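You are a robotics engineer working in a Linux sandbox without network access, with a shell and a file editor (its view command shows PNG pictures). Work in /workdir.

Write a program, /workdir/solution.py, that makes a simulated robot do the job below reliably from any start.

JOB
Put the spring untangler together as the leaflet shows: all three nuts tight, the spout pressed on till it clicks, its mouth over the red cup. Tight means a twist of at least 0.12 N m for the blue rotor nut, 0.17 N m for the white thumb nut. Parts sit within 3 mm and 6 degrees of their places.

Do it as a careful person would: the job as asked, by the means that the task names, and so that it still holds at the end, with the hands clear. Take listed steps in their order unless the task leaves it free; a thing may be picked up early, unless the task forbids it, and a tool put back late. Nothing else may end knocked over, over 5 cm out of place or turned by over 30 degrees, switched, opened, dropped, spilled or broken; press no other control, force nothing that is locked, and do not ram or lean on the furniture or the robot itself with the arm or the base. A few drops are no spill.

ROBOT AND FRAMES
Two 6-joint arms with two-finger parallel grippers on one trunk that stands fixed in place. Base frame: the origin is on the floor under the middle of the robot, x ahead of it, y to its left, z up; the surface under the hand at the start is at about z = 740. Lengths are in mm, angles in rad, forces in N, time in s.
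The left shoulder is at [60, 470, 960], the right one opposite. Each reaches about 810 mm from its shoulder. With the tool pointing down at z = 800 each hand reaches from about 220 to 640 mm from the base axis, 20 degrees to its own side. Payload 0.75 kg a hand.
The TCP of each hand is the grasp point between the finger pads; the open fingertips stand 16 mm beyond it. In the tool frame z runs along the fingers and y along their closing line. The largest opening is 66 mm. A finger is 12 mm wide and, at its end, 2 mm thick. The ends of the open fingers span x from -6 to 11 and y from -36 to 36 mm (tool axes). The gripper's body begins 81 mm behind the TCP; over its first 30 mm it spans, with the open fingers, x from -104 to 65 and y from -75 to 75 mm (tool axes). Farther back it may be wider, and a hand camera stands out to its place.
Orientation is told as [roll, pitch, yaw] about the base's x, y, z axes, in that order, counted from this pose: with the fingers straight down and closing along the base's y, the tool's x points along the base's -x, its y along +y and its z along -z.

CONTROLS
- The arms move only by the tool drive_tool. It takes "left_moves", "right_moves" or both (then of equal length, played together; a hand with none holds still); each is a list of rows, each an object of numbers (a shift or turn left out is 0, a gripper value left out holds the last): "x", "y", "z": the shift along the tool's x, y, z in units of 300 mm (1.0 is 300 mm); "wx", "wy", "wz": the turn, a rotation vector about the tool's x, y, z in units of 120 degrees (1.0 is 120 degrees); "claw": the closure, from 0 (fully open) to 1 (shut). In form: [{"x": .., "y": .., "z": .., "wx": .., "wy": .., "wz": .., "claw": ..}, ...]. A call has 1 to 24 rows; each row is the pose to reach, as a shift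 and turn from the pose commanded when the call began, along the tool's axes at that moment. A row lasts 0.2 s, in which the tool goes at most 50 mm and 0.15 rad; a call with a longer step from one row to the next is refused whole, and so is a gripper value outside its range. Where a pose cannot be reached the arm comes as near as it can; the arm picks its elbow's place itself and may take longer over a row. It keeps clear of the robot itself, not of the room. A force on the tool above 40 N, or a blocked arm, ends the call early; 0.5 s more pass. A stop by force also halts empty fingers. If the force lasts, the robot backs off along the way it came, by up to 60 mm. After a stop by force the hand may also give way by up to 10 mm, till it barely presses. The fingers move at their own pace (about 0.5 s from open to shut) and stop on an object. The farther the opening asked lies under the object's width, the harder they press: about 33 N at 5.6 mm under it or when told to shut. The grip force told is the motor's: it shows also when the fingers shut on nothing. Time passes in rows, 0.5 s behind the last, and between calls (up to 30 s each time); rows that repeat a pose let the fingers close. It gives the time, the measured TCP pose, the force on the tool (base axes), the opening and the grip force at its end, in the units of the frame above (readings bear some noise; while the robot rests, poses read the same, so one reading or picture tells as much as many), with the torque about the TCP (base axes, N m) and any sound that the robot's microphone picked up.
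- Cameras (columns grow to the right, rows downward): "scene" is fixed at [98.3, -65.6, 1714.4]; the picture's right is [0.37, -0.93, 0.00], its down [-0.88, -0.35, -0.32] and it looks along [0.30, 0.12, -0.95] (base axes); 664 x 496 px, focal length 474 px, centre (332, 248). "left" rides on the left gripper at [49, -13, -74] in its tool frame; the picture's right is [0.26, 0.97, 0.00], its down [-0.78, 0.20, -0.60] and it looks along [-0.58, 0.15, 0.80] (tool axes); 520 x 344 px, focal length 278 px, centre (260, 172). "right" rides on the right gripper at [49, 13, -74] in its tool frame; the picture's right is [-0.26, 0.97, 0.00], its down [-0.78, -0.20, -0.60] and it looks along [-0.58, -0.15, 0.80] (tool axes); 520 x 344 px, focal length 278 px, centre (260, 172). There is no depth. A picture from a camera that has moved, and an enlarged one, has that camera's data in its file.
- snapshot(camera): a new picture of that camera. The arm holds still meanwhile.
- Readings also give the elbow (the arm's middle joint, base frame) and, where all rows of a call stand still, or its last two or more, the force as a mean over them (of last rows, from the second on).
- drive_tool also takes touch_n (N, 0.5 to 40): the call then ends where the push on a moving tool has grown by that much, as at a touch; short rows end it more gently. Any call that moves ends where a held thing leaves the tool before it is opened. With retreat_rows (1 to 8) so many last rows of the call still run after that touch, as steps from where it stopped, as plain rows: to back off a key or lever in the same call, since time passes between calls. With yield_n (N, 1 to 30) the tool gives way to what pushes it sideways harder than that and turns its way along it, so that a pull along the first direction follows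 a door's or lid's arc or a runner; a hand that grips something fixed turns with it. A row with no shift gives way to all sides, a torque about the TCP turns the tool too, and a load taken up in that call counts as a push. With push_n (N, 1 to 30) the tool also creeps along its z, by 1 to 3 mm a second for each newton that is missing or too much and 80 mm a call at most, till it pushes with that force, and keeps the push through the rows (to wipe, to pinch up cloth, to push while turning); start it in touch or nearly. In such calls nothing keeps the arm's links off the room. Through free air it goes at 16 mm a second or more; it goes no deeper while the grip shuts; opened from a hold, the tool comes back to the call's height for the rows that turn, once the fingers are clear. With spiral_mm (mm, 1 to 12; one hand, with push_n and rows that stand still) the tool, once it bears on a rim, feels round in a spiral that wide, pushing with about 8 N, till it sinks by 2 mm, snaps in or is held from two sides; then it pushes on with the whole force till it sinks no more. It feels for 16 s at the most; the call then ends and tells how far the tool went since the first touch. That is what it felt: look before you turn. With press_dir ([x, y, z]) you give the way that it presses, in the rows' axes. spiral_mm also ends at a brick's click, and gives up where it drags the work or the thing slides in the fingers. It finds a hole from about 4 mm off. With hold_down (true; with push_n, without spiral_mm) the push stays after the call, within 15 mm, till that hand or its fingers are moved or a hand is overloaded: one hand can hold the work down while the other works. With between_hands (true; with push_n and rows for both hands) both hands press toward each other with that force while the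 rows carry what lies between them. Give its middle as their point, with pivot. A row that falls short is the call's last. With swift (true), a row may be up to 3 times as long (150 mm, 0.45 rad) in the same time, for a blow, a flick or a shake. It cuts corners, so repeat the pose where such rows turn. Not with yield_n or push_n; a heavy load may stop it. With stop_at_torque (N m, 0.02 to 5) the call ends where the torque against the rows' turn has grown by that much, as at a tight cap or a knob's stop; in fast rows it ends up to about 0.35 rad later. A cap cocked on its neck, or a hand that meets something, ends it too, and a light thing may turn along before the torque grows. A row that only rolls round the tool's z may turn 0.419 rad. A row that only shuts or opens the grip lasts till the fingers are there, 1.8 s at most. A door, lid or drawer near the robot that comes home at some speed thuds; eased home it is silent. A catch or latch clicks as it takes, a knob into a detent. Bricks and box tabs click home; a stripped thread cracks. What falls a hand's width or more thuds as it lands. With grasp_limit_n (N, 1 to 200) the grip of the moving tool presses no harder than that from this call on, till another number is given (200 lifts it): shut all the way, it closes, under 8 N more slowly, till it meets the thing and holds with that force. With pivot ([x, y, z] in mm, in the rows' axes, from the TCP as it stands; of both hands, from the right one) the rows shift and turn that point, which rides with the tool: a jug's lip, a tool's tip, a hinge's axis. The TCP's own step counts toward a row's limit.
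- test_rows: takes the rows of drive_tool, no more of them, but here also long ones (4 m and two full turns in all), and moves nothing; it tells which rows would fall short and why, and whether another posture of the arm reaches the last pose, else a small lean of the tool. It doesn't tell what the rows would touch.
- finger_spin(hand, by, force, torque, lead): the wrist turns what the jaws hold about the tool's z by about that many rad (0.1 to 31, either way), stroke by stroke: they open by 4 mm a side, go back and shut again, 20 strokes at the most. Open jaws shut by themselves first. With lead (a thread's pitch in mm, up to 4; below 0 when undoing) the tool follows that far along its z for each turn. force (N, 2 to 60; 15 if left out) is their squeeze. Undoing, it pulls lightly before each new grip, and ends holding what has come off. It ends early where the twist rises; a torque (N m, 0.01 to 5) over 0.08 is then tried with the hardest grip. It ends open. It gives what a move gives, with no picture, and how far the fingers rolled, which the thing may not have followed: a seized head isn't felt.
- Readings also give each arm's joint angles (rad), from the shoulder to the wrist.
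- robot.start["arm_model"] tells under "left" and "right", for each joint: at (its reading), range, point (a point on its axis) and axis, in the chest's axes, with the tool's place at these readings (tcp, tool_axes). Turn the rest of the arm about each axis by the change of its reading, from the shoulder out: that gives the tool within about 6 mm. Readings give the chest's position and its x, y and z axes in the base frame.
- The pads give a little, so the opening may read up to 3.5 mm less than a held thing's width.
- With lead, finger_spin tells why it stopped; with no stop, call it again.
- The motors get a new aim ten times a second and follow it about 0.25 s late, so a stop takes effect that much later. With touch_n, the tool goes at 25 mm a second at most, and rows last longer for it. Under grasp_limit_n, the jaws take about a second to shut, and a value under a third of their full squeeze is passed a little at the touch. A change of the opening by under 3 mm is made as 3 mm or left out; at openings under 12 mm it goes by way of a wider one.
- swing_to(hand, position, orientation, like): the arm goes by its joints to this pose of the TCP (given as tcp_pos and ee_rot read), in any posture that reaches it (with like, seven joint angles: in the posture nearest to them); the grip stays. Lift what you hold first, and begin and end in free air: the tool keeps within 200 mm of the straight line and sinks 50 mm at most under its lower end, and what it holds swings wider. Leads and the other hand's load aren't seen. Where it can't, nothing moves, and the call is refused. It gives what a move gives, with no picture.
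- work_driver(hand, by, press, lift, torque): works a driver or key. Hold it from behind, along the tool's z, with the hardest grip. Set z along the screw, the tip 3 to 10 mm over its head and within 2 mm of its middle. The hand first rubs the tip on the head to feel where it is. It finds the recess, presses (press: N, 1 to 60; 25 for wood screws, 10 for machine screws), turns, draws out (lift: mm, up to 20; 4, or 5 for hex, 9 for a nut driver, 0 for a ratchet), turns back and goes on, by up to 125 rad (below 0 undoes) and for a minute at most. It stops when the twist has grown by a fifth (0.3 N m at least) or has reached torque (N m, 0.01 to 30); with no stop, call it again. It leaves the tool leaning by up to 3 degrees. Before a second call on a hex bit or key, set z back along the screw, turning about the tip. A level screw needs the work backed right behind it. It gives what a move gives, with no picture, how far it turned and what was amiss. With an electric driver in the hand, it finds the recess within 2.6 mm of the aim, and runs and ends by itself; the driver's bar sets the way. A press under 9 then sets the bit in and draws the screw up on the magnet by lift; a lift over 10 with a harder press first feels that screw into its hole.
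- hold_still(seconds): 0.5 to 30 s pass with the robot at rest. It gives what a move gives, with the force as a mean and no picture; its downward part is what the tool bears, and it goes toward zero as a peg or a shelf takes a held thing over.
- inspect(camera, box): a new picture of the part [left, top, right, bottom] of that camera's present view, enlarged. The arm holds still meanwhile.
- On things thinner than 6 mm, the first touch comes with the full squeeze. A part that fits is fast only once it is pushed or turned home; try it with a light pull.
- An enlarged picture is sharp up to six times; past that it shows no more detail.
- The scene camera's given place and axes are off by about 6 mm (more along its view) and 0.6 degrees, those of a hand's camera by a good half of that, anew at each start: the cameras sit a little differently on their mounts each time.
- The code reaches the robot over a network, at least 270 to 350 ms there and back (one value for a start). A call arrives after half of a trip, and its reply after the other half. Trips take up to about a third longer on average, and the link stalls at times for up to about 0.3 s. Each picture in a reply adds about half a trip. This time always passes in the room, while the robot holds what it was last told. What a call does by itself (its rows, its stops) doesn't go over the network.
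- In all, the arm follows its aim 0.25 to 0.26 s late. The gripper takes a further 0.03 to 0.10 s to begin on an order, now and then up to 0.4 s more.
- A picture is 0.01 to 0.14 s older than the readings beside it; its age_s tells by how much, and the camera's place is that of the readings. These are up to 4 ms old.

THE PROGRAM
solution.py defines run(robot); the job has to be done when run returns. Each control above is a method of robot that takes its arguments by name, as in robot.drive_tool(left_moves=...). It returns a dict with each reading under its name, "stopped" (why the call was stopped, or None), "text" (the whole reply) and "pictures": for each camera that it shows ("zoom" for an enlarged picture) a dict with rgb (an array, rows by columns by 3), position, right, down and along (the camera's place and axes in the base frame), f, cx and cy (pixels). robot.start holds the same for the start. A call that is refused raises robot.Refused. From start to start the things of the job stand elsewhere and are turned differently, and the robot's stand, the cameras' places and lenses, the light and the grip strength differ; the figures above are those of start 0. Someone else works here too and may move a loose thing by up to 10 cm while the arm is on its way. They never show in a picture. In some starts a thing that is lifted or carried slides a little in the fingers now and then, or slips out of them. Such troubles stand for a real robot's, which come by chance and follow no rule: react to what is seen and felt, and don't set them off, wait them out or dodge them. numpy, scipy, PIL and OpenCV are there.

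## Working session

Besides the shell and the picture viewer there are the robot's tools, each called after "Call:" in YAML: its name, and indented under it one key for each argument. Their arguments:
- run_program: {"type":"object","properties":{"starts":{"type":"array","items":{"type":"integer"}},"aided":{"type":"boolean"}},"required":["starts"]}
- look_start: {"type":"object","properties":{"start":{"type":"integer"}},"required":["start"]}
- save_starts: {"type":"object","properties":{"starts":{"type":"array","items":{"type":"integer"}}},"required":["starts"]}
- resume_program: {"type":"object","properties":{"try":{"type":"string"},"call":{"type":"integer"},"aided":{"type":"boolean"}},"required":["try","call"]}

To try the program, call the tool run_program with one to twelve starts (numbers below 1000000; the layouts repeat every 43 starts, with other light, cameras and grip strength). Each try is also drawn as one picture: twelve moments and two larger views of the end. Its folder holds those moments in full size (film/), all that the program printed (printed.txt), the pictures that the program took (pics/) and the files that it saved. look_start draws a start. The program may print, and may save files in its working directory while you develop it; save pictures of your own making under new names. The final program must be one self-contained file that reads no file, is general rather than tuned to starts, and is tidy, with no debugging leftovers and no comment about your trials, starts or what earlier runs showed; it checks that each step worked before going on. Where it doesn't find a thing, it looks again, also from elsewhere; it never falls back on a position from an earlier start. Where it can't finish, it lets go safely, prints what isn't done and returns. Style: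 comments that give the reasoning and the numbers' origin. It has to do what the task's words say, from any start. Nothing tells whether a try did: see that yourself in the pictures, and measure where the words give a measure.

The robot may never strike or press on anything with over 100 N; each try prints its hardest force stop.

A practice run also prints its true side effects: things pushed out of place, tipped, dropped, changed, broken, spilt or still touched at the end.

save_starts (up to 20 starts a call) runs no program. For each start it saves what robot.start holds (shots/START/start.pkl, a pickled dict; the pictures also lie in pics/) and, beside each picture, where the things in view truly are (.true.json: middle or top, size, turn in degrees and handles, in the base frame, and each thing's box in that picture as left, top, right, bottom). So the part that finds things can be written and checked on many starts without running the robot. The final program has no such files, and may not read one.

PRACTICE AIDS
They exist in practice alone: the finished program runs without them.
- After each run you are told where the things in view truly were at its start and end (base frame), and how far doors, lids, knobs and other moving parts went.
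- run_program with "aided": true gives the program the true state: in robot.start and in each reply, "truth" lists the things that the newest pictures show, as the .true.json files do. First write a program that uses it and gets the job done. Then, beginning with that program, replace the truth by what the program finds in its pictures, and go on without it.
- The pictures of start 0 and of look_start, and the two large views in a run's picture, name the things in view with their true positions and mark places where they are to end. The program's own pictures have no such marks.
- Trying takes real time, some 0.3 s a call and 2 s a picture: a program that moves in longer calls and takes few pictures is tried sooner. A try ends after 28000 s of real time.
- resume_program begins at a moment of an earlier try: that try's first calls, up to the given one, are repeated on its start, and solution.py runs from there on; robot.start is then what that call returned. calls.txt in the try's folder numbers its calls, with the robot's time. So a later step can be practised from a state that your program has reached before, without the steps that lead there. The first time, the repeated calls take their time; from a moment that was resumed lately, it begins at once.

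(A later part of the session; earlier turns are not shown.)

```bash
cd /workdir && sed -n 730,1230p solution.py
```

```text
# -------------------------------------------------------------------------------------- vision

# Colours are told in log(R/G), log(B/G) and log brightness. The table's green, the commonest colour
# of any view, gives each camera's cast: neutral grey lies this far from it.
GREY_FROM_GREEN = np.array([0.24, 0.17, 0.0])
# Hue (degrees), its half width and the least strength of each paint in that plane.
PAINTS = {"orange": (-52, 16, 0.62), "red": (-8, 18, 0.5), "yellow": (-83, 12, 0.85),
          "blue": (139, 28, 0.35), "green": (-143, 20, 0.17), "wood": (-55, 18, 0.3)}
WAYS = 8                                              # edge directions that are told apart


def ramp(v, low, high):
    return np.clip((v - low) / (high - low), 0, 1)


def log_colour(rgb):
    v = np.log(cv2.GaussianBlur(rgb.astype(np.float32), (0, 0), 0.9) + 6)
    return np.dstack([v[..., 0] - v[..., 1], v[..., 2] - v[..., 1], v.mean(2)])


def green_in(rgb):
    """The table's log colour in a wide view, whatever the camera's cast: the colour that is common
    there while the grey that goes with it, of leaflets and robot, is common too."""
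    v, step = log_colour(rgb).reshape(-1, 3), 0.02
    counts = np.histogram2d(*v[v[:, 2] > 3.5, :2].T, 100, [(-1, 1)] * 2)[0]
    counts = ndimage.gaussian_filter(counts, 1.5)
    both = counts * ndimage.shift(counts, -GREY_FROM_GREEN[:2] / step, order=1)
    hue = (np.array(np.unravel_index(both.argmax(), both.shape)) + 0.5) * step - 1
    return np.r_[hue, 4.5]


def table_colour(rgb, usual):
    """The table's log colour in this picture and the share of the picture that it fills."""
    v = log_colour(rgb)
    green = (v[..., :2] < usual[:2] + 0.11).all(-1) & (v[..., 2] > 3.5)
    return (np.median(v[green], axis=0), green.mean()) if green.any() else (usual, 0.0)


class Picture:
    def __init__(self, data, green, camera=None):
        self.rgb, self.f, self.green, self.camera = data["rgb"], float(data["f"]), green, camera
        self.q = self.opening = None                  # of the arm that carries the camera
        self.centre = np.array([data["cx"], data["cy"]]) - 0.5
        self.size = np.array(self.rgb.shape[1::-1])
        axes = np.array([data["right"], data["down"], data["along"]]).T
        self.told = pose(data["position"], Rotation.from_matrix(axes).as_matrix())
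        self.pose = self.told                         # replaced by the calibrated pose
        self.blinds = []                              # (shape, pose in the camera's frame)
        self.cache = {}
        self.grain = float(np.median(np.linalg.norm(self.soft[2:] - self.soft[:-2], axis=2))) / 2

    @property
    def soft(self):
        """The picture smoothed; the square root evens out the grain between light and dark."""
        if "soft" not in self.cache:
            smooth = cv2.GaussianBlur(self.rgb.astype(np.float32), (0, 0), 0.9)
            self.cache["soft"] = np.sqrt(smooth + 4)
        return self.cache["soft"]

    def pixels(self, in_camera):
        return self.centre + self.f * in_camera[..., :2] / np.maximum(in_camera[..., 2:], 1.0)

    def project(self, points):
        return self.pixels(apply(inv(self.pose), points))

    def inside(self, uv, margin=3):
        return ((uv >= margin) & (uv <= self.size - 1 - margin)).all(-1)

    def colour(self, name):
        """How well each pixel matches a colour, 0 to 1."""
        if "hue" not in self.cache:
            v = log_colour(self.rgb) - (self.green + GREY_FROM_GREEN).astype(np.float32)
            self.cache["hue"] = (np.arctan2(v[..., 1], v[..., 0]) / DEG,
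                                 np.hypot(v[..., 0], v[..., 1]), v[..., 2])
        if name not in self.cache:
            hue, strength, light = self.cache["hue"]

            def near(middle, width):
                return ramp(abs((hue - middle + 180) % 360 - 180), 1.4 * width, 0.8 * width)
            if name in PAINTS:
                middle, width, least = PAINTS[name]
                match = near(middle, width) * ramp(strength, 0.6 * least, 1.1 * least)
            elif name == "glass":                     # the drum turns the green behind it bluish
                match = near(172, 22) * ramp(strength, 0.07, 0.13) * ramp(strength, 0.45, 0.3)
            else:
                low, high = {"grey": (-0.5, -0.2), "white": (-0.1, 0.3), "dark": (-0.1, -0.4)}[name]
                match = ramp(strength, 0.2, 0.11) * ramp(light, low, high)
            self.cache[name] = match.astype(np.float32)
        return self.cache[name]

    def evidence(self, blur, colours):
        """Maps of edge strength for each direction, then of the colours, at half size."""
        if "ways" not in self.cache:
            gx, gy = (cv2.Sobel(self.soft, -1, *d, ksize=5) / 128 for d in ((1, 0), (0, 1)))
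            xx, xy, yy = ((a * b).sum(2) for a, b in ((gx, gx), (gx, gy), (gy, gy)))
            xx, xy, yy = (cv2.GaussianBlur(m, (0, 0), 1.0) for m in (xx, xy, yy))
            scale = xx + yy + (0.03 + 1.5 * self.grain) ** 2
            angles = np.arange(WAYS) * 2 * PI / WAYS
            self.cache["ways"] = [np.maximum(((xx - yy) * c + 2 * xy * s) / scale, 0) ** 2
                                  for c, s in np.float32([np.cos(angles), np.sin(angles)]).T]
        key = (blur, tuple(colours))
        if key not in self.cache:
            def smooth(m, sigma):
                half = cv2.resize(m.astype(np.float32), None, fx=0.5, fy=0.5,
                                  interpolation=cv2.INTER_AREA)
                return cv2.GaussianBlur(half, (0, 0), max(sigma / 2, 0.3))
            # Busy backgrounds such as the leaflet have edges everywhere: only the excess counts.
            busy = smooth(np.mean(self.cache["ways"], axis=0), 10)
            maps = [(smooth(m, blur) - busy) * (1 + blur / 4) for m in self.cache["ways"]]
            maps += [smooth(self.colour(name), blur / 2) - 0.3 for name in colours]
            self.cache[key] = np.pad(np.array(maps), ((0, 0), (1, 1), (1, 1)))
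        return self.cache[key]

    def look_up(self, maps, layer, uv):
        u = np.clip(uv[..., 0] * 0.5 + 1.25, 0, maps.shape[2] - 1).astype(np.int32)
        v = np.clip(uv[..., 1] * 0.5 + 1.25, 0, maps.shape[1] - 1).astype(np.int32)
        return maps[layer, v, u]

    def crossings(self, uv, normal, reach):
        """Edge strength along each normal, out to `reach` pixels either way."""
        steps = np.arange(-reach - 1, reach + 2)[None, :, None]
        along, total = np.c_[-normal[:, 1], normal[:, 0]], 0
        for side in (-3, -1.5, 0, 1.5, 3):
            at = (uv[:, None] + steps * normal[:, None] + side * along[:, None]).astype(np.float32)
            total = total + cv2.remap(self.soft, at[..., 0], at[..., 1], cv2.INTER_CUBIC,
                                      borderMode=cv2.BORDER_REPLICATE)
        return np.linalg.norm(total[:, 2:] - total[:, :-2], axis=2) / 10


class Sight:
    """What one picture should show of a body: a list of (shape, pose on the body)."""

    def __init__(self, picture, body, T, others=()):
        self.picture = picture
        self.to_camera = inv(picture.pose) @ T
        eye = inv(self.to_camera)[:3, 3]
        solids = [(s, inv(A), -0.3) for s, A in body]
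        solids += [(s, inv(A) @ T, 1.0) for s, A in others]
        solids += [(s, inv(A) @ self.to_camera, 1.5) for s, A in picture.blinds]

        def shown(P, own=True):
            in_camera = apply(self.to_camera, P)
            ok = (in_camera[:, 2] > 15) & picture.inside(picture.pixels(in_camera))
            for shape, A, grow in solids[0 if own else len(body):]:
                ok[ok] = ~shape.hides(apply(A, P[ok]), apply(A, eye), grow)
            return ok
        edges = [(s.edges(apply(inv(A), eye)), A) for s, A in body]
        P = np.vstack([apply(A, p) for (p, _), A in edges])
        tangents = np.vstack([t @ A[:3, :3].T for (_, t), A in edges])
        ok = shown(P)
        self.points, self.in_camera = P[ok], apply(self.to_camera, P[ok])
        self.uv = picture.pixels(self.in_camera)
        t = picture.pixels(apply(self.to_camera, P[ok] + 0.05 * tangents[ok])) - self.uv
        self.normal = np.c_[t[:, 1], -t[:, 0]] / (np.linalg.norm(t, axis=1, keepdims=True) + 1e-12)
        spots = np.vstack([apply(A, s.spots) for s, A in body])
        facing = np.vstack([s.spot_normals @ A[:3, :3].T for s, A in body])
        any_side = ~facing.any(1)
        ok = np.where(any_side, shown(spots, own=False), shown(spots + 0.5 * facing)
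                      & ((facing * (eye - spots)).sum(1) > 0.15 * norm(eye)))
        self.spots = spots[ok]
        self.colours = [c for c, k in zip(sum((s.colours for s, _ in body), []), ok) if k]

    def outward(self):
        """The edges' normals, turned to point away from the middle of what shows."""
        middle = (self.uv.min(0) + self.uv.max(0)) / 2
        return self.normal * np.sign(((self.uv - middle) * self.normal).sum(1, keepdims=True))

    def slopes(self):
        """Pixels that each edge point moves along its normal for a six-vector of the body."""
        c, n = self.in_camera, self.normal
        g = np.c_[n / c[:, 2:], -(n * c[:, :2]).sum(1) / c[:, 2] ** 2] @ self.to_camera[:3, :3]
        return self.picture.f * np.c_[g, np.cross(self.points, g)]

    def offsets(self, sigma):
        """Distance to the likeliest edge along each normal, and a weight (0 where none shows)."""
        reach = int(2.5 * sigma + 2)
        E = self.picture.crossings(self.uv, self.normal, reach)
        steps, middle = np.arange(1 - reach, reach), E[:, 1:-1]
        floor = 0.015 + 1.2 * self.picture.grain
        peak = (middle >= E[:, :-2]) & (middle > E[:, 2:]) & (middle > floor)
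        merit = peak * np.sqrt(np.minimum(middle, 0.5)) * np.exp(-0.5 * (steps / sigma) ** 2)
        i, j = np.arange(len(E)), merit.argmax(1)
        a, b, c = E[i, j], E[i, j + 1], E[i, j + 2]
        found = merit.max(1) > 0
        between = np.where(found, 0.5 * (a - c) / np.minimum(a - 2 * b + c, -1e-9), 0)
        return steps[j] + between, found * ramp(b, 0.5 * floor, 0.15 + 2 * floor)

    def merit(self, R, p, blur):
        """Evidence for the body moved by each of the turns R and shifts p."""
        names = sorted(set(self.colours))
        skip = max(1, len(self.points) // 220)
        n = self.normal[::skip]
        layer = np.r_[np.round(np.arctan2(n[:, 1], n[:, 0]) / PI * WAYS) % WAYS,
                      [WAYS + names.index(c) for c in self.colours]].astype(int)
        weight = np.r_[np.full(len(n), 1 / max(len(n), 1)),
                       np.full(len(self.spots), 0.6 / max(len(self.spots), 8))]
        P = np.vstack([self.points[::skip], self.spots]).astype(np.float32)
        C = self.to_camera
        moved = P @ (C[:3, :3] @ R).transpose(0, 2, 1).astype(np.float32)
        moved += apply(C, p)[:, None].astype(np.float32)
        maps = self.picture.evidence(blur, names)
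        return self.picture.look_up(maps, layer, self.picture.pixels(moved)) @ weight

    def paint_match(self):
        if not len(self.spots):
            return 0.0
        uv = self.picture.pixels(apply(self.to_camera, self.spots)).round().astype(int)
        return float(np.mean([self.picture.colour(c)[v, u] for c, (u, v) in zip(self.colours, uv)]))


class Fit:
    """A fitted pose. `edges` is the share of its edges found, `paint` that of its colours, and
    `all_round` the share of edges found on the side that does worst."""

    def __init__(self, T, information=np.zeros((6, 6)), edges=0.0, paint=0.0, count=0,
                 all_round=0.0):
        self.T, self.information = T, information
        self.edges, self.paint, self.count, self.all_round = edges, paint, count, all_round
        self.merit = edges + 0.4 * paint


def settle(pictures, body, T, prior, cov, others=(), sigmas=(3, 2, 1.5, 1.2, 1)):
    """Robust least squares on the edges nearest to where the pose T puts them."""
    stiff = np.linalg.inv(cov)
    for sigma in sigmas:
        sights = [s for s in (Sight(p, body, T, others) for p in pictures) if len(s.points)]
        if not sights:
            return Fit(T)
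        d, w = (np.concatenate(v) for v in zip(*(s.offsets(sigma) for s in sights)))
        J, x, off = np.vstack([s.slopes() for s in sights]), np.zeros(6), gap(T, prior)
        for _ in range(4):
            # Neighbouring points err together, so each counts as good to about 1.5 px only.
            weight = 0.45 * w / (1 + ((d - J @ x) / (0.6 * sigma)) ** 2)
            information = J.T @ (weight[:, None] * J)
            x = np.linalg.solve(information + stiff, J.T @ (weight * d) + stiff @ off)
        T = T @ nudge(x)
    found = np.exp(-0.5 * ((d - J @ x) / 0.9) ** 2) * np.minimum(2 * w, 1)
    angles = np.arange(WAYS) * 2 * PI / WAYS
    outward = np.vstack([s.outward() for s in sights])
    ways = (outward @ [np.cos(angles), np.sin(angles)]).clip(0) ** 3
    all_round = ((found @ ways + 1) / (ways.sum(0) + 2)).min()     # a hidden side counts as half
    return Fit(T, information, float(found.mean()), np.mean([s.paint_match() for s in sights]),
               len(d), all_round)


def fit(pictures, body, prior, cov, others=(), rivals=3):
    """The body's pose near `prior`: a population search on blurred evidence, then `settle`."""
    sights = [s for s in (Sight(p, body, prior, others) for p in pictures) if len(s.points) > 8]
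    if not sights:
        return Fit(prior)
    root = np.linalg.cholesky(cov)
    moves = np.vstack([s.slopes() for s in sights]) @ root
    # Steps are scaled so that each direction moves the edges by about the present blur.
    power, axes = np.linalg.eigh(moves.T @ moves / len(moves))
    reach = np.sqrt(power.clip(1e-9))
    rng = np.random.default_rng(0)
    z = np.vstack([np.zeros(6), 1.3 * rng.normal(size=(min(int(60 * reach[-1]) + 200, 2500), 6))])
    for blur in [b for b in (12, 6, 3) if b < reach[-1]] + [1.5]:
        for size in (1.0, 0.6, 0.35):
            x = z @ root.T
            merit = sum(s.merit(turn(x[:, 3:]), x[:, :3], blur) for s in sights) / len(sights)
            z = z[np.argsort(0.003 * (z * z).sum(1) - merit)]
            best = []                                 # unlike leaders, so that rivals stay alive
            for candidate in z[:200]:
                if len(best) < 12 and all(norm((candidate - b) @ axes * reach) > size * blur
                                          for b in best):
                    best.append(candidate)
            best = np.array(best)
            step = np.minimum(size * blur / reach, 0.6) * rng.normal(size=(420, 6))
            parents = (len(best) * rng.random(420) ** 2).astype(int)
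            z = np.vstack([best, best[parents] + step @ axes.T])
    starts = [prior @ nudge(root @ b) for b in best[:1]]
    starts += [prior @ nudge(root @ b) for b in best[1:]
               if norm((b - best[0]) @ axes * reach) > 2][:rivals - 1]
    rough = [settle(pictures, body, T, prior, cov, others, (2.5, 1.5)) for T in starts]
    return settle(pictures, body, max(rough, key=lambda f: f.merit).T, prior, cov, others,
                  (1.5, 1.2, 1))


def tempered(name, found, prior, cov, eye):
    """One picture tells distance only by apparent size, and an edge may show 0.3 mm off. So along
    the line of sight the prior gets back some of the say that the fit has taken from it."""
    ray = apply(inv(found.T), eye) - middle_of(name, np.eye(4))
    noise = spread(0.1, 0.1)
    noise[:3, :3] += np.outer(ray, ray) * (0.6 / np.ptp(skin(name)[:, :2], axis=0).min()) ** 2
    stiff, kept = np.linalg.inv(cov), np.linalg.inv(np.eye(6) + found.information @ noise)
    return found.T @ nudge(np.linalg.solve(kept @ found.information + stiff,
                                           (np.eye(6) - kept) @ stiff @ gap(found.T, prior)))


def scan(picture, name, body, cell, taken=()):
    """(merit, rest, pose) of the likeliest ways in which a thing rests with its middle in this
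    cell, and not where the points `taken` stand."""
    middle, radius = cell.mean(0), size_of(name)
    scale, blur = picture.f / norm(middle - picture.pose[:3, 3]), 1.2 + 0.08 * radius
    spots = np.mgrid[cell[0, 0]:cell[-1, 0]:1.4 * blur, cell[0, 1]:cell[-1, 1]:1.4 * blur,
                     middle[2]:middle[2] + 0.5].reshape(3, -1).T
    if len(taken):
        spots = spots[cKDTree(taken[:, :2]).query(spots[:, :2])[0] > 0.4 * radius]
    uv = picture.project(spots + UP * skin(name)[:, 2].mean() * (name != "spout"))
    spots, uv = spots[picture.inside(uv)], uv[picture.inside(uv)].astype(int)
    if name != "drum":                                # its colour depends on what is behind it
        colour = picture.colour(colour_of(name))
        near, far = (cv2.blur(colour, (int(k * radius * scale) + 1,) * 2)[uv[:, 1], uv[:, 0]]
                     for k in (1.4, 5))
        spots = spots[(near > 0.12) & ((far < 0.55) | (radius > 30))]     # else it is the leaflet
    found = []
    for number, rest in enumerate(RESTS[name] if len(spots) else []):
        still = name not in SAME and abs(rest[2, 2]) > 0.99
        for yaw in np.arange(0, 1 if still else 90 if name == "rotor" else 360, 10) * DEG:
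            T = flat(*spots.mean(0)[:2], yaw, middle[2]) @ rest
            sight, shifts = Sight(picture, body, T), (spots - spots.mean(0))
            if len(sight.points) > 8:
                merit = sight.merit(np.eye(3)[None].repeat(len(spots), 0), shifts @ T[:3, :3],
                                    round(blur * scale, 0) + 0.5)
                for _ in range(2):
                    k = merit.argmax()
                    found.append((merit[k], number, pose(shifts[k]) @ T))
                    merit[np.linalg.norm(spots - spots[k], axis=1) < radius] = -np.inf
    return found


def spill(picture, name, T, beside):
    """The share of a thing's colour just outside its outline: high on a patch that is too big.
    The points `beside` are those of other things, which may have that colour too."""
    def mm_from(mask):
        pixels = cv2.distanceTransform(mask, cv2.DIST_L2, 3).clip(0, 1e4)
        return pixels * norm((T - picture.pose)[:3, 3]) / picture.f
    uv, theirs = (picture.project(P).astype(np.int32) for P in (apply(T, skin(name)), beside))
    outside, free = np.ones((2, *picture.rgb.shape[:2]), np.uint8)
    cv2.fillConvexPoly(outside, cv2.convexHull(uv), 0)
    free[tuple(theirs[picture.inside(theirs)].T[::-1])] = 0
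    ring = (abs(mm_from(outside) - 4.5) < 2.5) & (mm_from(free) > 2.5)
    return float(picture.colour(colour_of(name))[ring].mean()) if ring.any() else 0.0


def alone(name):
    return [(SHAPES[name], np.eye(4))]


def seen_from(camera, T, shift, degrees):
    """What a camera's pose error means as an error of the body at T."""
    A = adjoint(inv(T) @ camera)
    return A @ spread(shift, degrees) @ A.T


# ---------------------------------------------------------------------------------------- arms

# What is off about an arm: six joint zeros, the shoulder's pose and the camera's pose on the hand.
ERROR_SIZE = np.r_[np.array([0.7, 0.7, 0.7, 2, 2, 2]) * DEG, [2] * 3, [0.2 * DEG] * 3,
                   [4] * 3, [0.3 * DEG] * 3]
# How far a joint stays behind its aim after a short step, and how widely it lands round that.
STICKING = np.array([0.0025, 0.016, 0.005, 0.002, 0.003, 0.003])
SCATTER = np.array([0.0016, 0.0035, 0.004, 0.0016, 0.0035, 0.0025])
STIFFNESS = np.array([43, 265, 227, 10, 37, 10.4])    # of the joints, in N m to the radian
JOINT_SETS = np.array(list(product((False, True), repeat=6))[1:])
ROW_UNITS = np.array([300] * 3 + [120 * DEG] * 3)     # of drive_tool's shifts and turns


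def sag(q):
    """The shoulder and the elbow hang below their aim in proportion to the hand's lever."""
    fore = FOREARM * np.sin(q[1] + q[2]) + 90 * np.sin(q[1] + q[2] + q[4] * np.cos(q[3]))
    whole = fore + UPPER_ARM * np.sin(q[1] + CRANK)
    return np.array([0, 0.011 * whole, 0.008 * fore, 0, 0, 0]) / 300


class Arm:
    """One arm. Poses are true ones, by the calibration; `q` and `aim` are in the motors' terms."""

    def __init__(self, rig, hand):
        self.rig, self.hand = rig, hand
        self.errors = np.zeros(18)
        self.biases = [np.zeros(6)]                   # of the pose reading against the pictures'
        self.claw, self.holding = 0.0, None           # holding: (part, its pose in the tool frame)
        self.note(rig.robot.start)
        self.aim = self.q - sag(self.q)

    def note(self, reply):
        if self.hand + "_tcp_pos" not in reply:
            return
        at, rot, angles, self.opening = (
            reply[f"{self.hand}_{key}"] for key in ("tcp_pos", "ee_rot", "joint angles", "opening"))
        self.force = np.array(reply[self.hand + "_contact_force"])
        self.read = pose(at, Rotation.from_euler("xyz", rot).as_matrix() @ DOWN)
        # The pose reading is finer than the joint readings, which only pick the branch.
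        angles, bias = np.delete(angles, 2), np.mean(self.biases, axis=0)
        q = backward(self.hand, pose(at + bias[:3], turn(bias[3:]) @ self.read[:3, :3]), angles)
        self.q = angles if q is None or abs(q - angles).max() > 0.02 else q

    def joints_in(self, picture):
        return backward(self.hand, picture.told @ inv(camera_mount(self.hand)), self.q)

    def stand(self):
        at = pose(SHOULDER[self.hand])
        return at @ nudge(self.errors[6:12]) @ inv(at)

    def mount(self):
        return camera_mount(self.hand) @ nudge(self.errors[12:])

    def tool(self, q=None):
        return self.stand() @ forward(self.hand, (self.q if q is None else q) + self.errors[:6])

    def joints(self, T, like=None):
        """The joint readings at which the tool is truly at T, or None if that is out of range."""
        q = backward(self.hand, inv(self.stand()) @ T, like)
        if q is None:
            return None
        q = q - self.errors[:6]
        return q if (q > JOINT_LOW + 0.04).all() and (q < JOINT_HIGH - 0.04).all() else None

    def play(self, aims, claw=None, **options):
        """Sends joint aims as rows, 24 to a call. Returns the last reply."""
        self.claw = self.claw if claw is None else float(claw)
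        for first in range(0, len(aims), 24):
            chunk, origin = aims[first:first + 24], forward(self.hand, self.aim)
            rows = [gap(origin, forward(self.hand, q)) / ROW_UNITS for q in chunk]
            rows = [dict(zip(("x", "y", "z", "wx", "wy", "wz"), row.tolist())) for row in rows]
            if claw is not None:
                rows = [dict(row, claw=self.claw) for row in rows]
            reply = self.rig.call("drive_tool", **{self.hand + "_moves": rows}, **options)
            self.aim = chunk[-1]
            if reply["stopped"]:
                self.forget_aim()
                break
        return reply

    def forget_aim(self):
        """After the robot has chosen an aim itself, all that is known is that it lies near."""
        self.aim = self.q - sag(self.q)

    def relax(self):
        """Takes the aim back to where the arm is, so that it stops pushing."""
        self.ease_to(self.q - sag(self.q), 0.03)

    def correct_aim(self, path):
        """After a move through free air. A joint that has just moved lands within its scatter of
        where it was sent, and none rests farther from its aim than its friction allows. What goes
        beyond that shows that the aim isn't where it is believed to be."""
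        miss = (self.q - path[-1]) * (abs(path[-1] - path[-5:][0]) > 0.01)
        rest, room = self.q - sag(self.q), STICKING + 2.5 * SCATTER
        aim = self.aim + miss - 0.6 * miss.clip(-0.008, 0.008)
        self.aim = np.clip(aim, rest - room, rest + room)

    def follow(self, path, speed=35.0, **options):
        """Runs through joint postures at about `speed` mm a row, easing in and out."""
        path = np.array([self.q, *path])
        poses = [forward(self.hand, q) for q in path]
        steps = np.array([gap(a, b) for a, b in zip(poses, poses[1:])])
        rows = np.maximum(np.linalg.norm(steps[:, :3], axis=1) / speed,
                          np.linalg.norm(steps[:, 3:], axis=1) / min(0.11, speed / 250))
        rows = np.r_[0, np.cumsum(rows + 1e-6)]
        ease = np.minimum(np.arange(1, int(rows[-1]) + 4), 3.0)
        ease = np.cumsum(np.minimum(ease, ease[::-1]))
        path = np.array([np.interp(ease / ease[-1] * rows[-1], rows, joint) for joint in path.T]).T
        # Each joint's aim leads it by its friction, in the direction in which it is going.
        aims, lead = [self.aim], self.aim - self.q + sag(self.q)
        for before, q in zip([self.q, *path], path):
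            going = np.minimum(abs(q - before) / 0.002, 1)
            lead = lead + going * (0.8 * STICKING * np.sign(q - before) - lead)
            aim = q - sag(q) + lead
            step = gap(forward(self.hand, aims[-1]), forward(self.hand, aim))
            count = int(max(norm(step[:3]) / 47, norm(step[3:]) / 0.14)) + 1       # a row's limits
            aims += list(np.linspace(aims[-1], aim, count + 1)[1:])
        return self.play(aims[1:], **options)

    def straight(self, A, B, like):
        """Joint postures that take the tool along a straight line; None if one is out of range."""
        x, path = gap(A, B), []
        for t in np.linspace(0, 1, int(max(norm(x[:3]) / 15, norm(x[3:]) / 0.1)) + 2)[1:]:
            like = self.joints(A @ nudge(t * x), like)
            if like is None:
                return None
            path.append(like)
        return path

    def slide(self, T, speed=15.0, **options):
        path = self.straight(self.tool(), T, self.q)
        if path is None:
            raise Trouble(f"the {self.hand} arm can't reach along that line")
        return self.follow(path, speed, **options)

    def home_in(self, T, point=(0, 0, 0), across=0.6, height=1.5, degrees=0.8, tries=25):
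        """Trims until `point` of the tool is within these tolerances of where T has it.

        Every joint that moves lands at random within its SCATTER, so each try moves only the
        set of joints that promises the least error, and the others stay stuck where they are.
        """
        scale = 1 / np.array([across, across, height] + [degrees * DEG] * 3)
        lead = np.outer((-1, 1), STICKING)
        for _ in range(tries):
            now = self.tool()
            miss = scale * np.r_[apply(T, point) - apply(now, point),
                                 turn_of(T[:3, :3] @ now[:3, :3].T)]
            if max(norm(miss[:2]), abs(miss[2]), norm(miss[3:])) < 1:
                return True
            J = jacobian(self.hand, self.q + self.errors[:6])
            J[:3] += np.cross(J[3:].T, now[:3, :3] @ point).T
            J *= scale[:, None]
            plans = []
            for moved in JOINT_SETS:
                step = np.zeros(6)
```

```bash
cd /workdir && sed -n 1230,1720p solution.py
```

```text
                step = np.zeros(6)
                step[moved] = np.linalg.lstsq(J[:, moved], miss, rcond=None)[0]
                plans.append((norm(miss - J @ step) ** 2 + 0.6 * norm(J * SCATTER * moved) ** 2,
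                              step))
            step = min(plans, key=lambda plan: plan[0])[1]
            before, way, joints = self.q, (step > 0).astype(int), np.arange(6)
            aim = np.where(step != 0, before + step - sag(before) + lead[way, joints], self.aim)
            count = int(abs(step).max() / 0.02) + 1
            if self.play(list(np.linspace(self.aim, aim, count + 1)[1:]))["stopped"]:
                return False
            short = np.where(step != 0, before + step - self.q, 0)
            lead[way, joints] += 0.6 * short
            lead = np.clip(lead, -STICKING - 5 * SCATTER, STICKING + 5 * SCATTER)
        return False

    def dip(self, depth):
        """Lowers the tool by the shoulder alone, which keeps it best on its line, until it has
        sunk by `depth` or bears on something with about 3 N. Tells whether it got down."""
        lever, goal = -jacobian(self.hand, self.q)[2, 1], self.tool()[2, 3] - depth
        aim, stalls = self.aim.copy(), 0
        aim[1] = max(aim[1], (self.q - sag(self.q) + 0.6 * STICKING)[1])
        while self.tool()[2, 3] > goal and stalls < 3:
            before, aim = self.tool()[2, 3], aim + [0, 2.5 / lever, 0, 0, 0, 0]
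            if self.play([(self.aim + aim) / 2, aim])["stopped"]:
                return False
            stalls = stalls + 1 if before - self.tool()[2, 3] < 0.9 else 0
        return stalls < 3

    def pushing(self, force, going=None):
        """The aim at which the tool pushes with this force while the joints are `going` that way,
        or while something holds it where it is."""
        torque = force @ jacobian(self.hand, self.q)[:3] / 1000
        going = torque if going is None else going / 0.02
        return self.q - sag(self.q) + torque / STIFFNESS + STICKING * np.clip(going, -1, 1)

    def ease_to(self, aim, step=0.012, **options):
        count = int(abs(aim - self.aim).max() / step) + 1
        return self.play(list(np.linspace(self.aim, aim, count + 1)[1:]), **options)

    def open_to(self, opening, **options):
        return self.play([self.aim] * 2, claw=np.clip(1 - opening / WIDEST, 0, 1), **options)

    def roll_to(self, angle, opening=None, step=0.4, **options):
        """Turns the last joint alone, by `step` a row, after the fingers have had their time."""
        aims = list(np.linspace(self.aim, np.r_[self.aim[:5], angle],
                                int(abs(angle - self.aim[5]) / step) + 2)[1:])
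        if opening is None:
            return self.play(aims, **options)
        return self.play([self.aim] * 3 + aims, claw=1 - opening / WIDEST, **options)


class Rig:
    """The robot with its cameras, and their calibration."""

    def __init__(self, robot):
        self.robot = robot
        self.arms = {hand: Arm(self, hand) for hand in HANDS}
        self.scene_error, self.clicked = np.zeros(6), False
        pictures = robot.start["pictures"]
        self.usual_greens = {camera: green_in(data["rgb"]) for camera, data in pictures.items()}
        self.greens = dict(self.usual_greens)
        self.lenses = {camera: self.develop(camera, data) for camera, data in pictures.items()}

    def call(self, name, **arguments):
        try:
            reply = getattr(self.robot, name)(**arguments)
        except self.robot.Refused as refusal:
            raise Trouble(f"{name} was refused: {refusal}") from None
        for arm in self.arms.values():
            arm.note(reply)
        heard = reply["text"].partition("heard:")[2].partition("\n")[0]
        self.clicked |= "click" in heard or "snap" in heard
        return reply

    def develop(self, camera, data):
        # Each picture has its own exposure, so the table in it is the better measure of its light.
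        green, share = table_colour(data["rgb"], self.usual_greens[camera])
        if share > 0.1:
            self.greens[camera] = green
        green = self.greens[camera]
        picture = Picture(data, green, camera)
        if camera in self.arms:
            arm = self.arms[camera]
            picture.q, picture.opening = arm.joints_in(picture), round(arm.opening, 1)
            told = picture.told @ inv(camera_mount(camera))
            arm.biases.append(np.r_[told[:3, 3] - arm.read[:3, 3],
                                    turn_of(told[:3, :3] @ arm.read[:3, :3].T)])
        self.place(picture)
        return picture

    def place(self, picture):
        """Gives a picture its camera's calibrated pose."""
        if picture.camera in self.arms:
            arm = self.arms[picture.camera]
            picture.pose = arm.tool(picture.q) @ arm.mount()
            picture.blinds = [(fingers_shape(picture.opening), inv(arm.mount()))]
        else:
            picture.pose = picture.told @ nudge(self.scene_error)

    def snapshot(self, camera):
        return self.develop(camera, self.call("snapshot", camera=camera)["pictures"][camera])

    def camera_pose(self, camera):
        if camera in self.arms:
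            return self.arms[camera].tool() @ self.arms[camera].mount()
        return self.lenses[camera].told @ nudge(self.scene_error)

    def close_up(self, camera, points, margin):
        """An enlarged picture of these points and `margin` mm round them; None if out of view."""
        lens = self.lenses[camera]
        seen = apply(inv(self.camera_pose(camera)), np.reshape(points, (-1, 3)))
        uv = lens.pixels(seen[seen[:, 2] > 20])
        if not lens.inside(uv).any():
            return None
        room = margin * lens.f / np.median(seen[:, 2].clip(20))
        low, high = np.maximum(uv.min(0) - room, 0), np.minimum(uv.max(0) + room, lens.size)
        half = lens.size / 2 * np.clip(((high - low) / lens.size).max(), 1 / 6, 1)
        if half[0] > 0.45 * lens.size[0]:
            return self.snapshot(camera)
        middle = np.clip((low + high) / 2, half, lens.size - half)
        box = [int(v) for v in (*(middle - half), *(middle + half))]
        reply = self.call("inspect", camera=camera, box=box)
        return self.develop(camera, reply["pictures"]["zoom"])

    def calibrate(self, base_views, finger_views, base):
        """Fits the errors of both arms and of the scene camera, and the base's pose, to views of
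        the base and of the fingers. A view is (picture, pose in its camera's frame, information).
        """
        size = np.r_[ERROR_SIZE, ERROR_SIZE, [5, 5, 8], [0.6 * DEG] * 3,
                     [30, 30, 0.5], np.array([0.15, 0.15, 10]) * DEG]
        # No view counts as better than the arm's own model is: 0.2 mm and 0.08 degrees.
        roots = [np.linalg.cholesky(np.linalg.inv(np.linalg.inv(information + 1e-6 * np.eye(6))
                                                  + spread(0.2, 0.08))).T
                 for *_, information in base_views + finger_views]

        def misses(x):
            errors = x * size
            self.arms["left"].errors, self.arms["right"].errors = errors[:18], errors[18:36]
            self.scene_error, B = errors[36:42], base @ nudge(errors[42:])
            for picture, *_ in base_views:
                self.place(picture)
            gaps = [gap(picture.pose @ seen, B) for picture, seen, _ in base_views]
            gaps += [gap(self.arms[picture.camera].mount() @ seen, np.eye(4))
                     for picture, seen, _ in finger_views]
            gaps = np.array([root @ g for root, g in zip(roots, gaps)])
            return gaps, np.linalg.norm(gaps, axis=1, keepdims=True)

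        x, trust = np.zeros(48), 1.0
        for _ in range(3):                            # a view that disagrees loses its say
            x = least_squares(lambda x: np.r_[(misses(x)[0] * trust).ravel(), x], x, method="lm",
                              ftol=1e-3).x
            trust = 1 / np.hypot(1, misses(x)[1] / 5)
        return base @ nudge((x * size)[42:]), misses(x)[1].ravel()


# ------------------------------------------------------------------------------- keeping clear

@lru_cache(maxsize=None)
def gripper(opening):
    """Points on the gripper in the tool frame, each with the radius that it stands for."""
    fingers, hand = fingers_shape(opening), hand_shape().skin(13)
    near, far = fingers.skin(3), fingers.skin(7)
    fingers = np.vstack([near[near[:, 2] > -6], far[far[:, 2] <= -6]])
    return np.vstack([np.c_[fingers, np.where(fingers[:, 2] > -6, 0, 1.5)],
                      np.c_[hand, np.full(len(hand), 6.0)]])


class Room:
    """Obstacles as a cloud of points."""

    def __init__(self, *clouds):
        self.points = np.vstack([np.empty((0, 3)), *clouds])
        self.tree = cKDTree(np.vstack([(0, 0, -1000), self.points]), balanced_tree=False)

    def clearance(self, T, cloud, most=20.0):
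        d = self.tree.query(apply(T, cloud[:, :3]), distance_upper_bound=most + 6)[0]
        return min(float((d - cloud[:, 3]).min()), most)


def smeared(points, mm):
    """Where a thing's points may come to lie if it ends up this far from where it is meant to."""
    return np.vstack([points[k % 2::2] + rz(k * PI / 3) @ (mm, 0, 0) for k in range(6)])


def above_table(T, cloud):
    return float((cloud[:, :3] @ T[2, :3] - cloud[:, 3]).min()) + T[2, 3] - TABLE


class Clutter:
    """Whatever has no model, as a height map. A spot is free once any camera has seen the green
    table through it, and a thing reaches up only as far as such free spots let it."""
    CELL, LEVELS = 5.0, np.arange(2.0, 270, 8)

    def __init__(self):
        self.xy = np.stack(np.mgrid[150:760:self.CELL, -600:520:self.CELL], -1)
        self.levels = np.full(self.xy.shape[:2], len(self.LEVELS))
        self.paper = np.zeros(self.levels.shape, bool)
        # A rod may lie just clear of the table, so two low heights have to be seen free as well.
        self.rods = {z: np.ones(self.levels.shape, bool) for z in (7, 12)}

    def carve(self, picture):
        def shows(mask, xy, z):
            seen = apply(inv(picture.pose), np.c_[xy, np.full(len(xy), TABLE + z)])
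            uv = picture.pixels(seen)
            ok = (seen[:, 2] > 20) & picture.inside(uv, 0)
            ok[ok] = mask[tuple(uv[ok].round().astype(int).T[::-1])]
            return ok
        green = ndimage.binary_erosion(picture.colour("green") > 0.6)
        for k, z in enumerate(self.LEVELS):
            cells = self.levels > k
            self.levels[cells] = np.where(shows(green, self.xy[cells], z), k, self.levels[cells])
        for z, cells in self.rods.items():
            cells[cells] = ~shows(green, self.xy[cells], z)
        pale = shows(picture.colour("white") > 0.5, self.xy.reshape(-1, 2), 0)
        self.paper |= pale.reshape(self.paper.shape)

    def explain(self, points, margin=9.0):
        """Takes out the cells under a thing that has a model."""
        hull = ConvexHull(points[:, :2]).equations
        for cells in (self.levels, *self.rods.values()):
            cells[(self.xy @ hull[:, :2].T + hull[:, 2] < margin).all(-1)] = 0

    def depth(self, free):
        return ndimage.distance_transform_edt(~free) * self.CELL

    def inland(self):
        """How far each spot lies within the table's edge. The table's side is green too, which
        puts the edge up to 10 mm too far out."""
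        top = ndimage.binary_opening(self.levels == 0, np.ones((5, 5)))
        hull = ConvexHull(self.xy[top]).equations
        return -(self.xy @ hull[:, :2].T + hull[:, 2]).max(-1) - 7

    def cells(self, points):
        """Indices into the map."""
        ij = ((points[..., :2] - self.xy[0, 0]) / self.CELL).round().astype(int)
        return tuple(np.moveaxis(ij.clip(0, np.array(self.levels.shape) - 1), -1, 0))

    def space(self, points):
        """A map of how far each spot is from these points and from the table's edge."""
        taken = np.zeros((2, *self.levels.shape), bool)
        taken[0][self.cells(points)] = True
        taken[1][self.cells(points[points[:, 2] > TABLE + 60])] = True
        # The gripper needs more room beside tall things. Cells that were never seen to be free
        # are mostly shadows of things that have a model, so those count for less.
        return np.min([self.depth(taken[0]), self.depth(taken[1]) - 12,
                       self.depth(self.levels > 0) + 10, self.inland()], axis=0)

    def points(self):
        free, on_table = self.levels == 0, self.inland() > 5
        # The leaflets are the wide pale things; they are tents, 265 high with sides of slope 3.
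        leaflet = ndimage.binary_opening(self.paper & ~free & (free.sum(0) > 10), np.ones((22, 22)))
        leaflet = ndimage.binary_dilation(leaflet, iterations=3)
        depth = self.depth(free)
        limit = np.where(leaflet, 10 + 3 * depth, np.minimum(30 + 6 * depth, 130) * on_table)
        height = np.minimum(np.r_[0, self.LEVELS + 4][self.levels], limit)
        height *= ndimage.binary_opening(~free, np.ones((2, 2)))      # single cells are grain
        for z, cells in self.rods.items():
            height = np.maximum(height, (z + 4) * cells * on_table)
        # Thin things such as springs show smaller than they are.
        wide = ndimage.binary_opening(~free, np.ones((12, 12)))
        wide = ndimage.binary_dilation(wide, iterations=3)
        height = np.maximum(height, ndimage.maximum_filter((height + 4) * (height > 0) * ~wide, 3))
        lowest = ndimage.minimum_filter(height, 3)
        out = [np.c_[self.xy[height > 0], TABLE + height[height > 0]]]
        for z in self.LEVELS:
            side = (lowest <= z) & (z < height)
            out.append(np.c_[self.xy[side], np.full(side.sum(), TABLE + z)])
        return np.vstack(out)


# The front edge of the robot's own platform, which stands 90 mm above the table.
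PLATFORM = np.mgrid[150:196:9, -600:601:9, 790:836:9].reshape(3, -1).T.astype(float)


def strain(arm, T, like=None):
    """How awkward it is for the arm to hold the tool at T (inf if it can't), and the posture."""
    q = arm.joints(T, like)
    if q is None or q[4] < 0.25 or abs(q[3]) > 1.45 or abs(q[5]) > 2.9:
        return np.inf, None
    # Near full stretch the arm's friction is felt many times over along its reach.
    stretch = norm(T[:3, 3] - HAND * T[:3, 2] - SHOULDER[arm.hand])
    if stretch > 597:
        return np.inf, None
    lean = np.arccos(np.clip(-T[2, 2], -1, 1))
    return ((max(stretch - 500, 0) / 45) ** 2 + (lean / 0.55) ** 2 + q[3] ** 2
            + (q[5] / 3.5) ** 2), q


def backed(T, distance):
    return T @ pose((0, 0, -distance))


def raised(T, height):
    return pose((0, 0, height)) @ T


def route(arm, goal, room, cloud):
    """Joint postures to `goal` by the lowest way that keeps 20 mm clear, or less near its ends;
    and by how much the best way falls short of that."""
    def lifted(q, height):
        T = arm.tool(q)
        if T[2, 3] >= height:
            return []
        axis, path = unit(np.cross(UP, SHOULDER[arm.hand] - T[:3, 3])), []
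        for z in np.linspace(T[2, 3], height, int((height - T[2, 3]) / 50) + 2)[1:]:
            for lean in np.arange(0, 0.8, 0.04):      # high up, the wrist doesn't reach as far out
                up = pose((*T[:2, 3], z), turn(lean * axis) @ T[:3, :3])
                if norm(up[:3, 3] - HAND * up[:3, 2] - SHOULDER[arm.hand]) < 598:
                    break
            q = arm.joints(up, q)
            if q is None:
                break
            path.append(q)
        return path

    def clear(q):
        T = arm.tool(q)
        return min(room.clearance(T, cloud), above_table(T, cloud))
    ends = [(arm.tool(q), clear(q) - 2) for q in (arm.q, goal)]
    best = -np.inf, None
    for height in (0, 840, 890, 940, 990, 1040, 1100, 1160):
        corners = [arm.q, *lifted(arm.q, height), *lifted(goal, height)[::-1], goal]
        path, spare = [], 0.0
        for a, b in zip(corners, corners[1:]):
            count = int(abs((b - a) * (3, 3, 2, 1, 1, 0.6)).max() / 0.1) + 2   # by each one's lever
            path += list(np.linspace(a, b, count)[1:])
        for q in path:
            wanted = min([19] + [c + 0.2 * norm(arm.tool(q)[:3, 3] - T[:3, 3]) for T, c in ends])
            spare = min(spare, clear(q) - wanted)
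            if spare < best[0]:
                break
        if spare > best[0]:
            best = spare, path
        if spare >= 0:
            break
    return best[1], -best[0]


# ------------------------------------------------------------------------- moving and looking

PARKED = {hand: pose((250, -400 * MIRROR[hand], 1100), DOWN) for hand in HANDS}
# The table within the arms' reach, in cells that one enlarged picture shows sharply enough.
CELLS = [np.array([(x + dx, y + dy, TABLE) for dx, dy in product((0, 160), (0, 190))])
         for x, y in product(range(190, 660, 160), range(-370, 380, 190))]
TOWER = skin("base")[skin("base")[:, 2] > 14]         # all of the base but its plate
LOOKOUTS = [np.array([x, y, TABLE]) for y, x in product((30, 240, -200), (530, 320))]


def log(*words):
    print(*words, flush=True)


class Bench:
    """What is known of the table, how the arms move over it, and how things are found on it."""

    def __init__(self, robot):
        self.rig = Rig(robot)
        self.arms = self.rig.arms
        self.base, self.board, self.parts = Part("base"), Part("board"), make_parts()
        self.clutter = Clutter()
        self.clutter.carve(self.rig.lenses["scene"])
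        self.course = []                              # poses that the base is about to go through
        self.mirages = []                             # where a close look didn't find a part
        self.doubts = set()                           # to be told at the end
        self.rng, self.calibrated = np.random.default_rng(0), False

    # What stands where.

    def holder(self, part):
        return next((a for a in self.arms.values() if a.holding and a.holding[0] is part), None)

    def other(self, arm):
        return next(a for a in self.arms.values() if a is not arm)

    def watcher(self, point):
        """The arm that is to look at a point: the nearer one, unless its view is blocked."""
        return min(self.arms.values(),
                   key=lambda arm: (bool(arm.holding), norm(point - SHOULDER[arm.hand])))

    def loose(self):
        return [p for p in self.parts if not p.fitted and p.T is not None and not self.holder(p)]

    def body(self, part):
        """A part's shape; for the base, together with all that has been fitted to it."""
        return alone(part.name) + [(p.shape, raised(p.place, p.height)) for p in self.parts
                                   if p.fitted and part is self.base]

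    def things(self, without=()):
        """(part, pose) of all that has a model and isn't in a hand."""
        things = [(p, p.T) for p in (self.base, self.board, *self.loose()) if p.T is not None]
        if self.base not in without:
            things += [(p, self.base.T @ raised(p.place, p.height)) for p in self.parts if p.fitted]
        return [(p, T) for p, T in things if p not in without]

    def room(self, without=(), extra=()):
        return Room(self.clutter.points(), PLATFORM, *extra,
                    *(apply(T, skin(p.name)) for p, T in self.things(without)))

    def site(self):
        """Where the base is going to stand."""
        return self.course[-1] if self.course else self.base.T

    def later_room(self, part, without=(), extra=()):
        """The room as it will be when this part's turn comes."""
        turns = [k for k, p in enumerate(self.parts) if p.name == part.name]
        built = [apply(self.site() @ p.place, skin(p.name)) for p in self.parts[:turns[-1]]]
        built.append(smeared(apply(self.site(), skin("base")), 8 * bool(self.course)))
        return self.room([part, self.base, *self.parts[:turns[0]], *without], [*built, *extra])

    def load(self, arm):
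        """The gripper's points and those of what it holds."""
        cloud = gripper(round(arm.opening))
        if arm.holding:
            part, H = arm.holding
            points = apply(H, skin(part.name)[::5])
            cloud = np.vstack([cloud, np.c_[points, np.ones(len(points))]])
        return cloud

    def outline(self, arm):
        return apply(arm.tool(), self.load(arm)[:, :3])

    # Moving.

    def checked(self, arm, reply):
        if arm.holding:
            self.feel_held(arm, "left the tool" in (reply["stopped"] or ""))
        if reply["stopped"]:
            raise Trouble(f"the {arm.hand} arm was stopped: {reply['stopped']}")

    def feel_held(self, arm, gone=False):
        """The fingers close up when a thing leaves them."""
        part = arm.holding[0]
        if gone or arm.opening < max(0.3, 0.5 * part.hold.width - 2):
            arm.holding, part.T = None, None
            part.astray = norm((arm.tool() - self.base.T)[:2, 3]) < 150
            arm.open_to(part.hold.opening, grasp_limit_n=200)
            raise Trouble(f"the {part.name} has slipped out of the fingers")

    def travel(self, arm, T):
        other, parking = self.other(arm), T is PARKED[arm.hand]
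        if not parking and not other.holding:
            self.park(other)
        goal = arm.joints(T)
        if goal is None:
            raise Trouble(f"the {arm.hand} arm can't reach there")
        room = self.room(extra=[self.outline(other)])
        path, short = route(arm, goal, room, self.load(arm))
        if short > 9 and not parking:
            raise Trouble(f"the {arm.hand} arm has no clear way")
        self.checked(arm, arm.follow(path, speed=26.0 if arm.holding or short > 9 else 36.0))
        arm.correct_aim(path)

    def park(self, arm):
        if norm(gap(arm.tool(), PARKED[arm.hand])[:3]) > 60:
            self.travel(arm, PARKED[arm.hand])

    def slide(self, arm, T, speed=12.0):
        self.checked(arm, arm.slide(T, speed))

    def lower(self, arm, T):
        """Goes down to T in short stages, or until the hand stops following.

        The joints are soft, so an aim a few mm beyond a contact presses with a few newtons.
        """
        stalls = 0
        for _ in range(14):
            left = (arm.tool() - T)[2, 3]
            if left < 0.5 or stalls == 2:
                break
            self.slide(arm, raised(T, left - min(7.0, left + 2) - 2 * stalls), speed=3.0)
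            stalls = stalls + 1 if left - (arm.tool() - T)[2, 3] < 0.8 else 0

    def viewpoints(self, arm, target, count):
        """Postures high over the table from which the target shows just beyond the fingers."""
        mount, room, found = camera_mount(arm.hand), self.room(), []
        ray = mount[:3, :3] @ unit((0, -0.22, 1))
        for _ in range(20000):
            eye = self.rng.uniform((240, -330, 1030), (560, 330, 1160))
            R, sight = rz(self.rng.uniform(-PI, PI)) @ DOWN, unit(target - eye)
            R = turn(unit(np.cross(R @ ray, sight)) * np.arccos(R @ ray @ sight)) @ R
            T = pose(eye - R @ mount[:3, 3], R)
            cost, q = strain(arm, T)
            if cost < 6 and T[2, 3] > 970 and room.clearance(T, self.load(arm), 45) > 40:
                found.append(q)
                if len(found) == count:
                    return np.array(found)
        raise Trouble(f"the {arm.hand} arm has nowhere to look from")

    def look_from_above(self, arm, target):
        """Each time from a new place: the nearest to the target of a few."""
        tools = [arm.tool(q) for q in self.viewpoints(arm, target, 4)]
```

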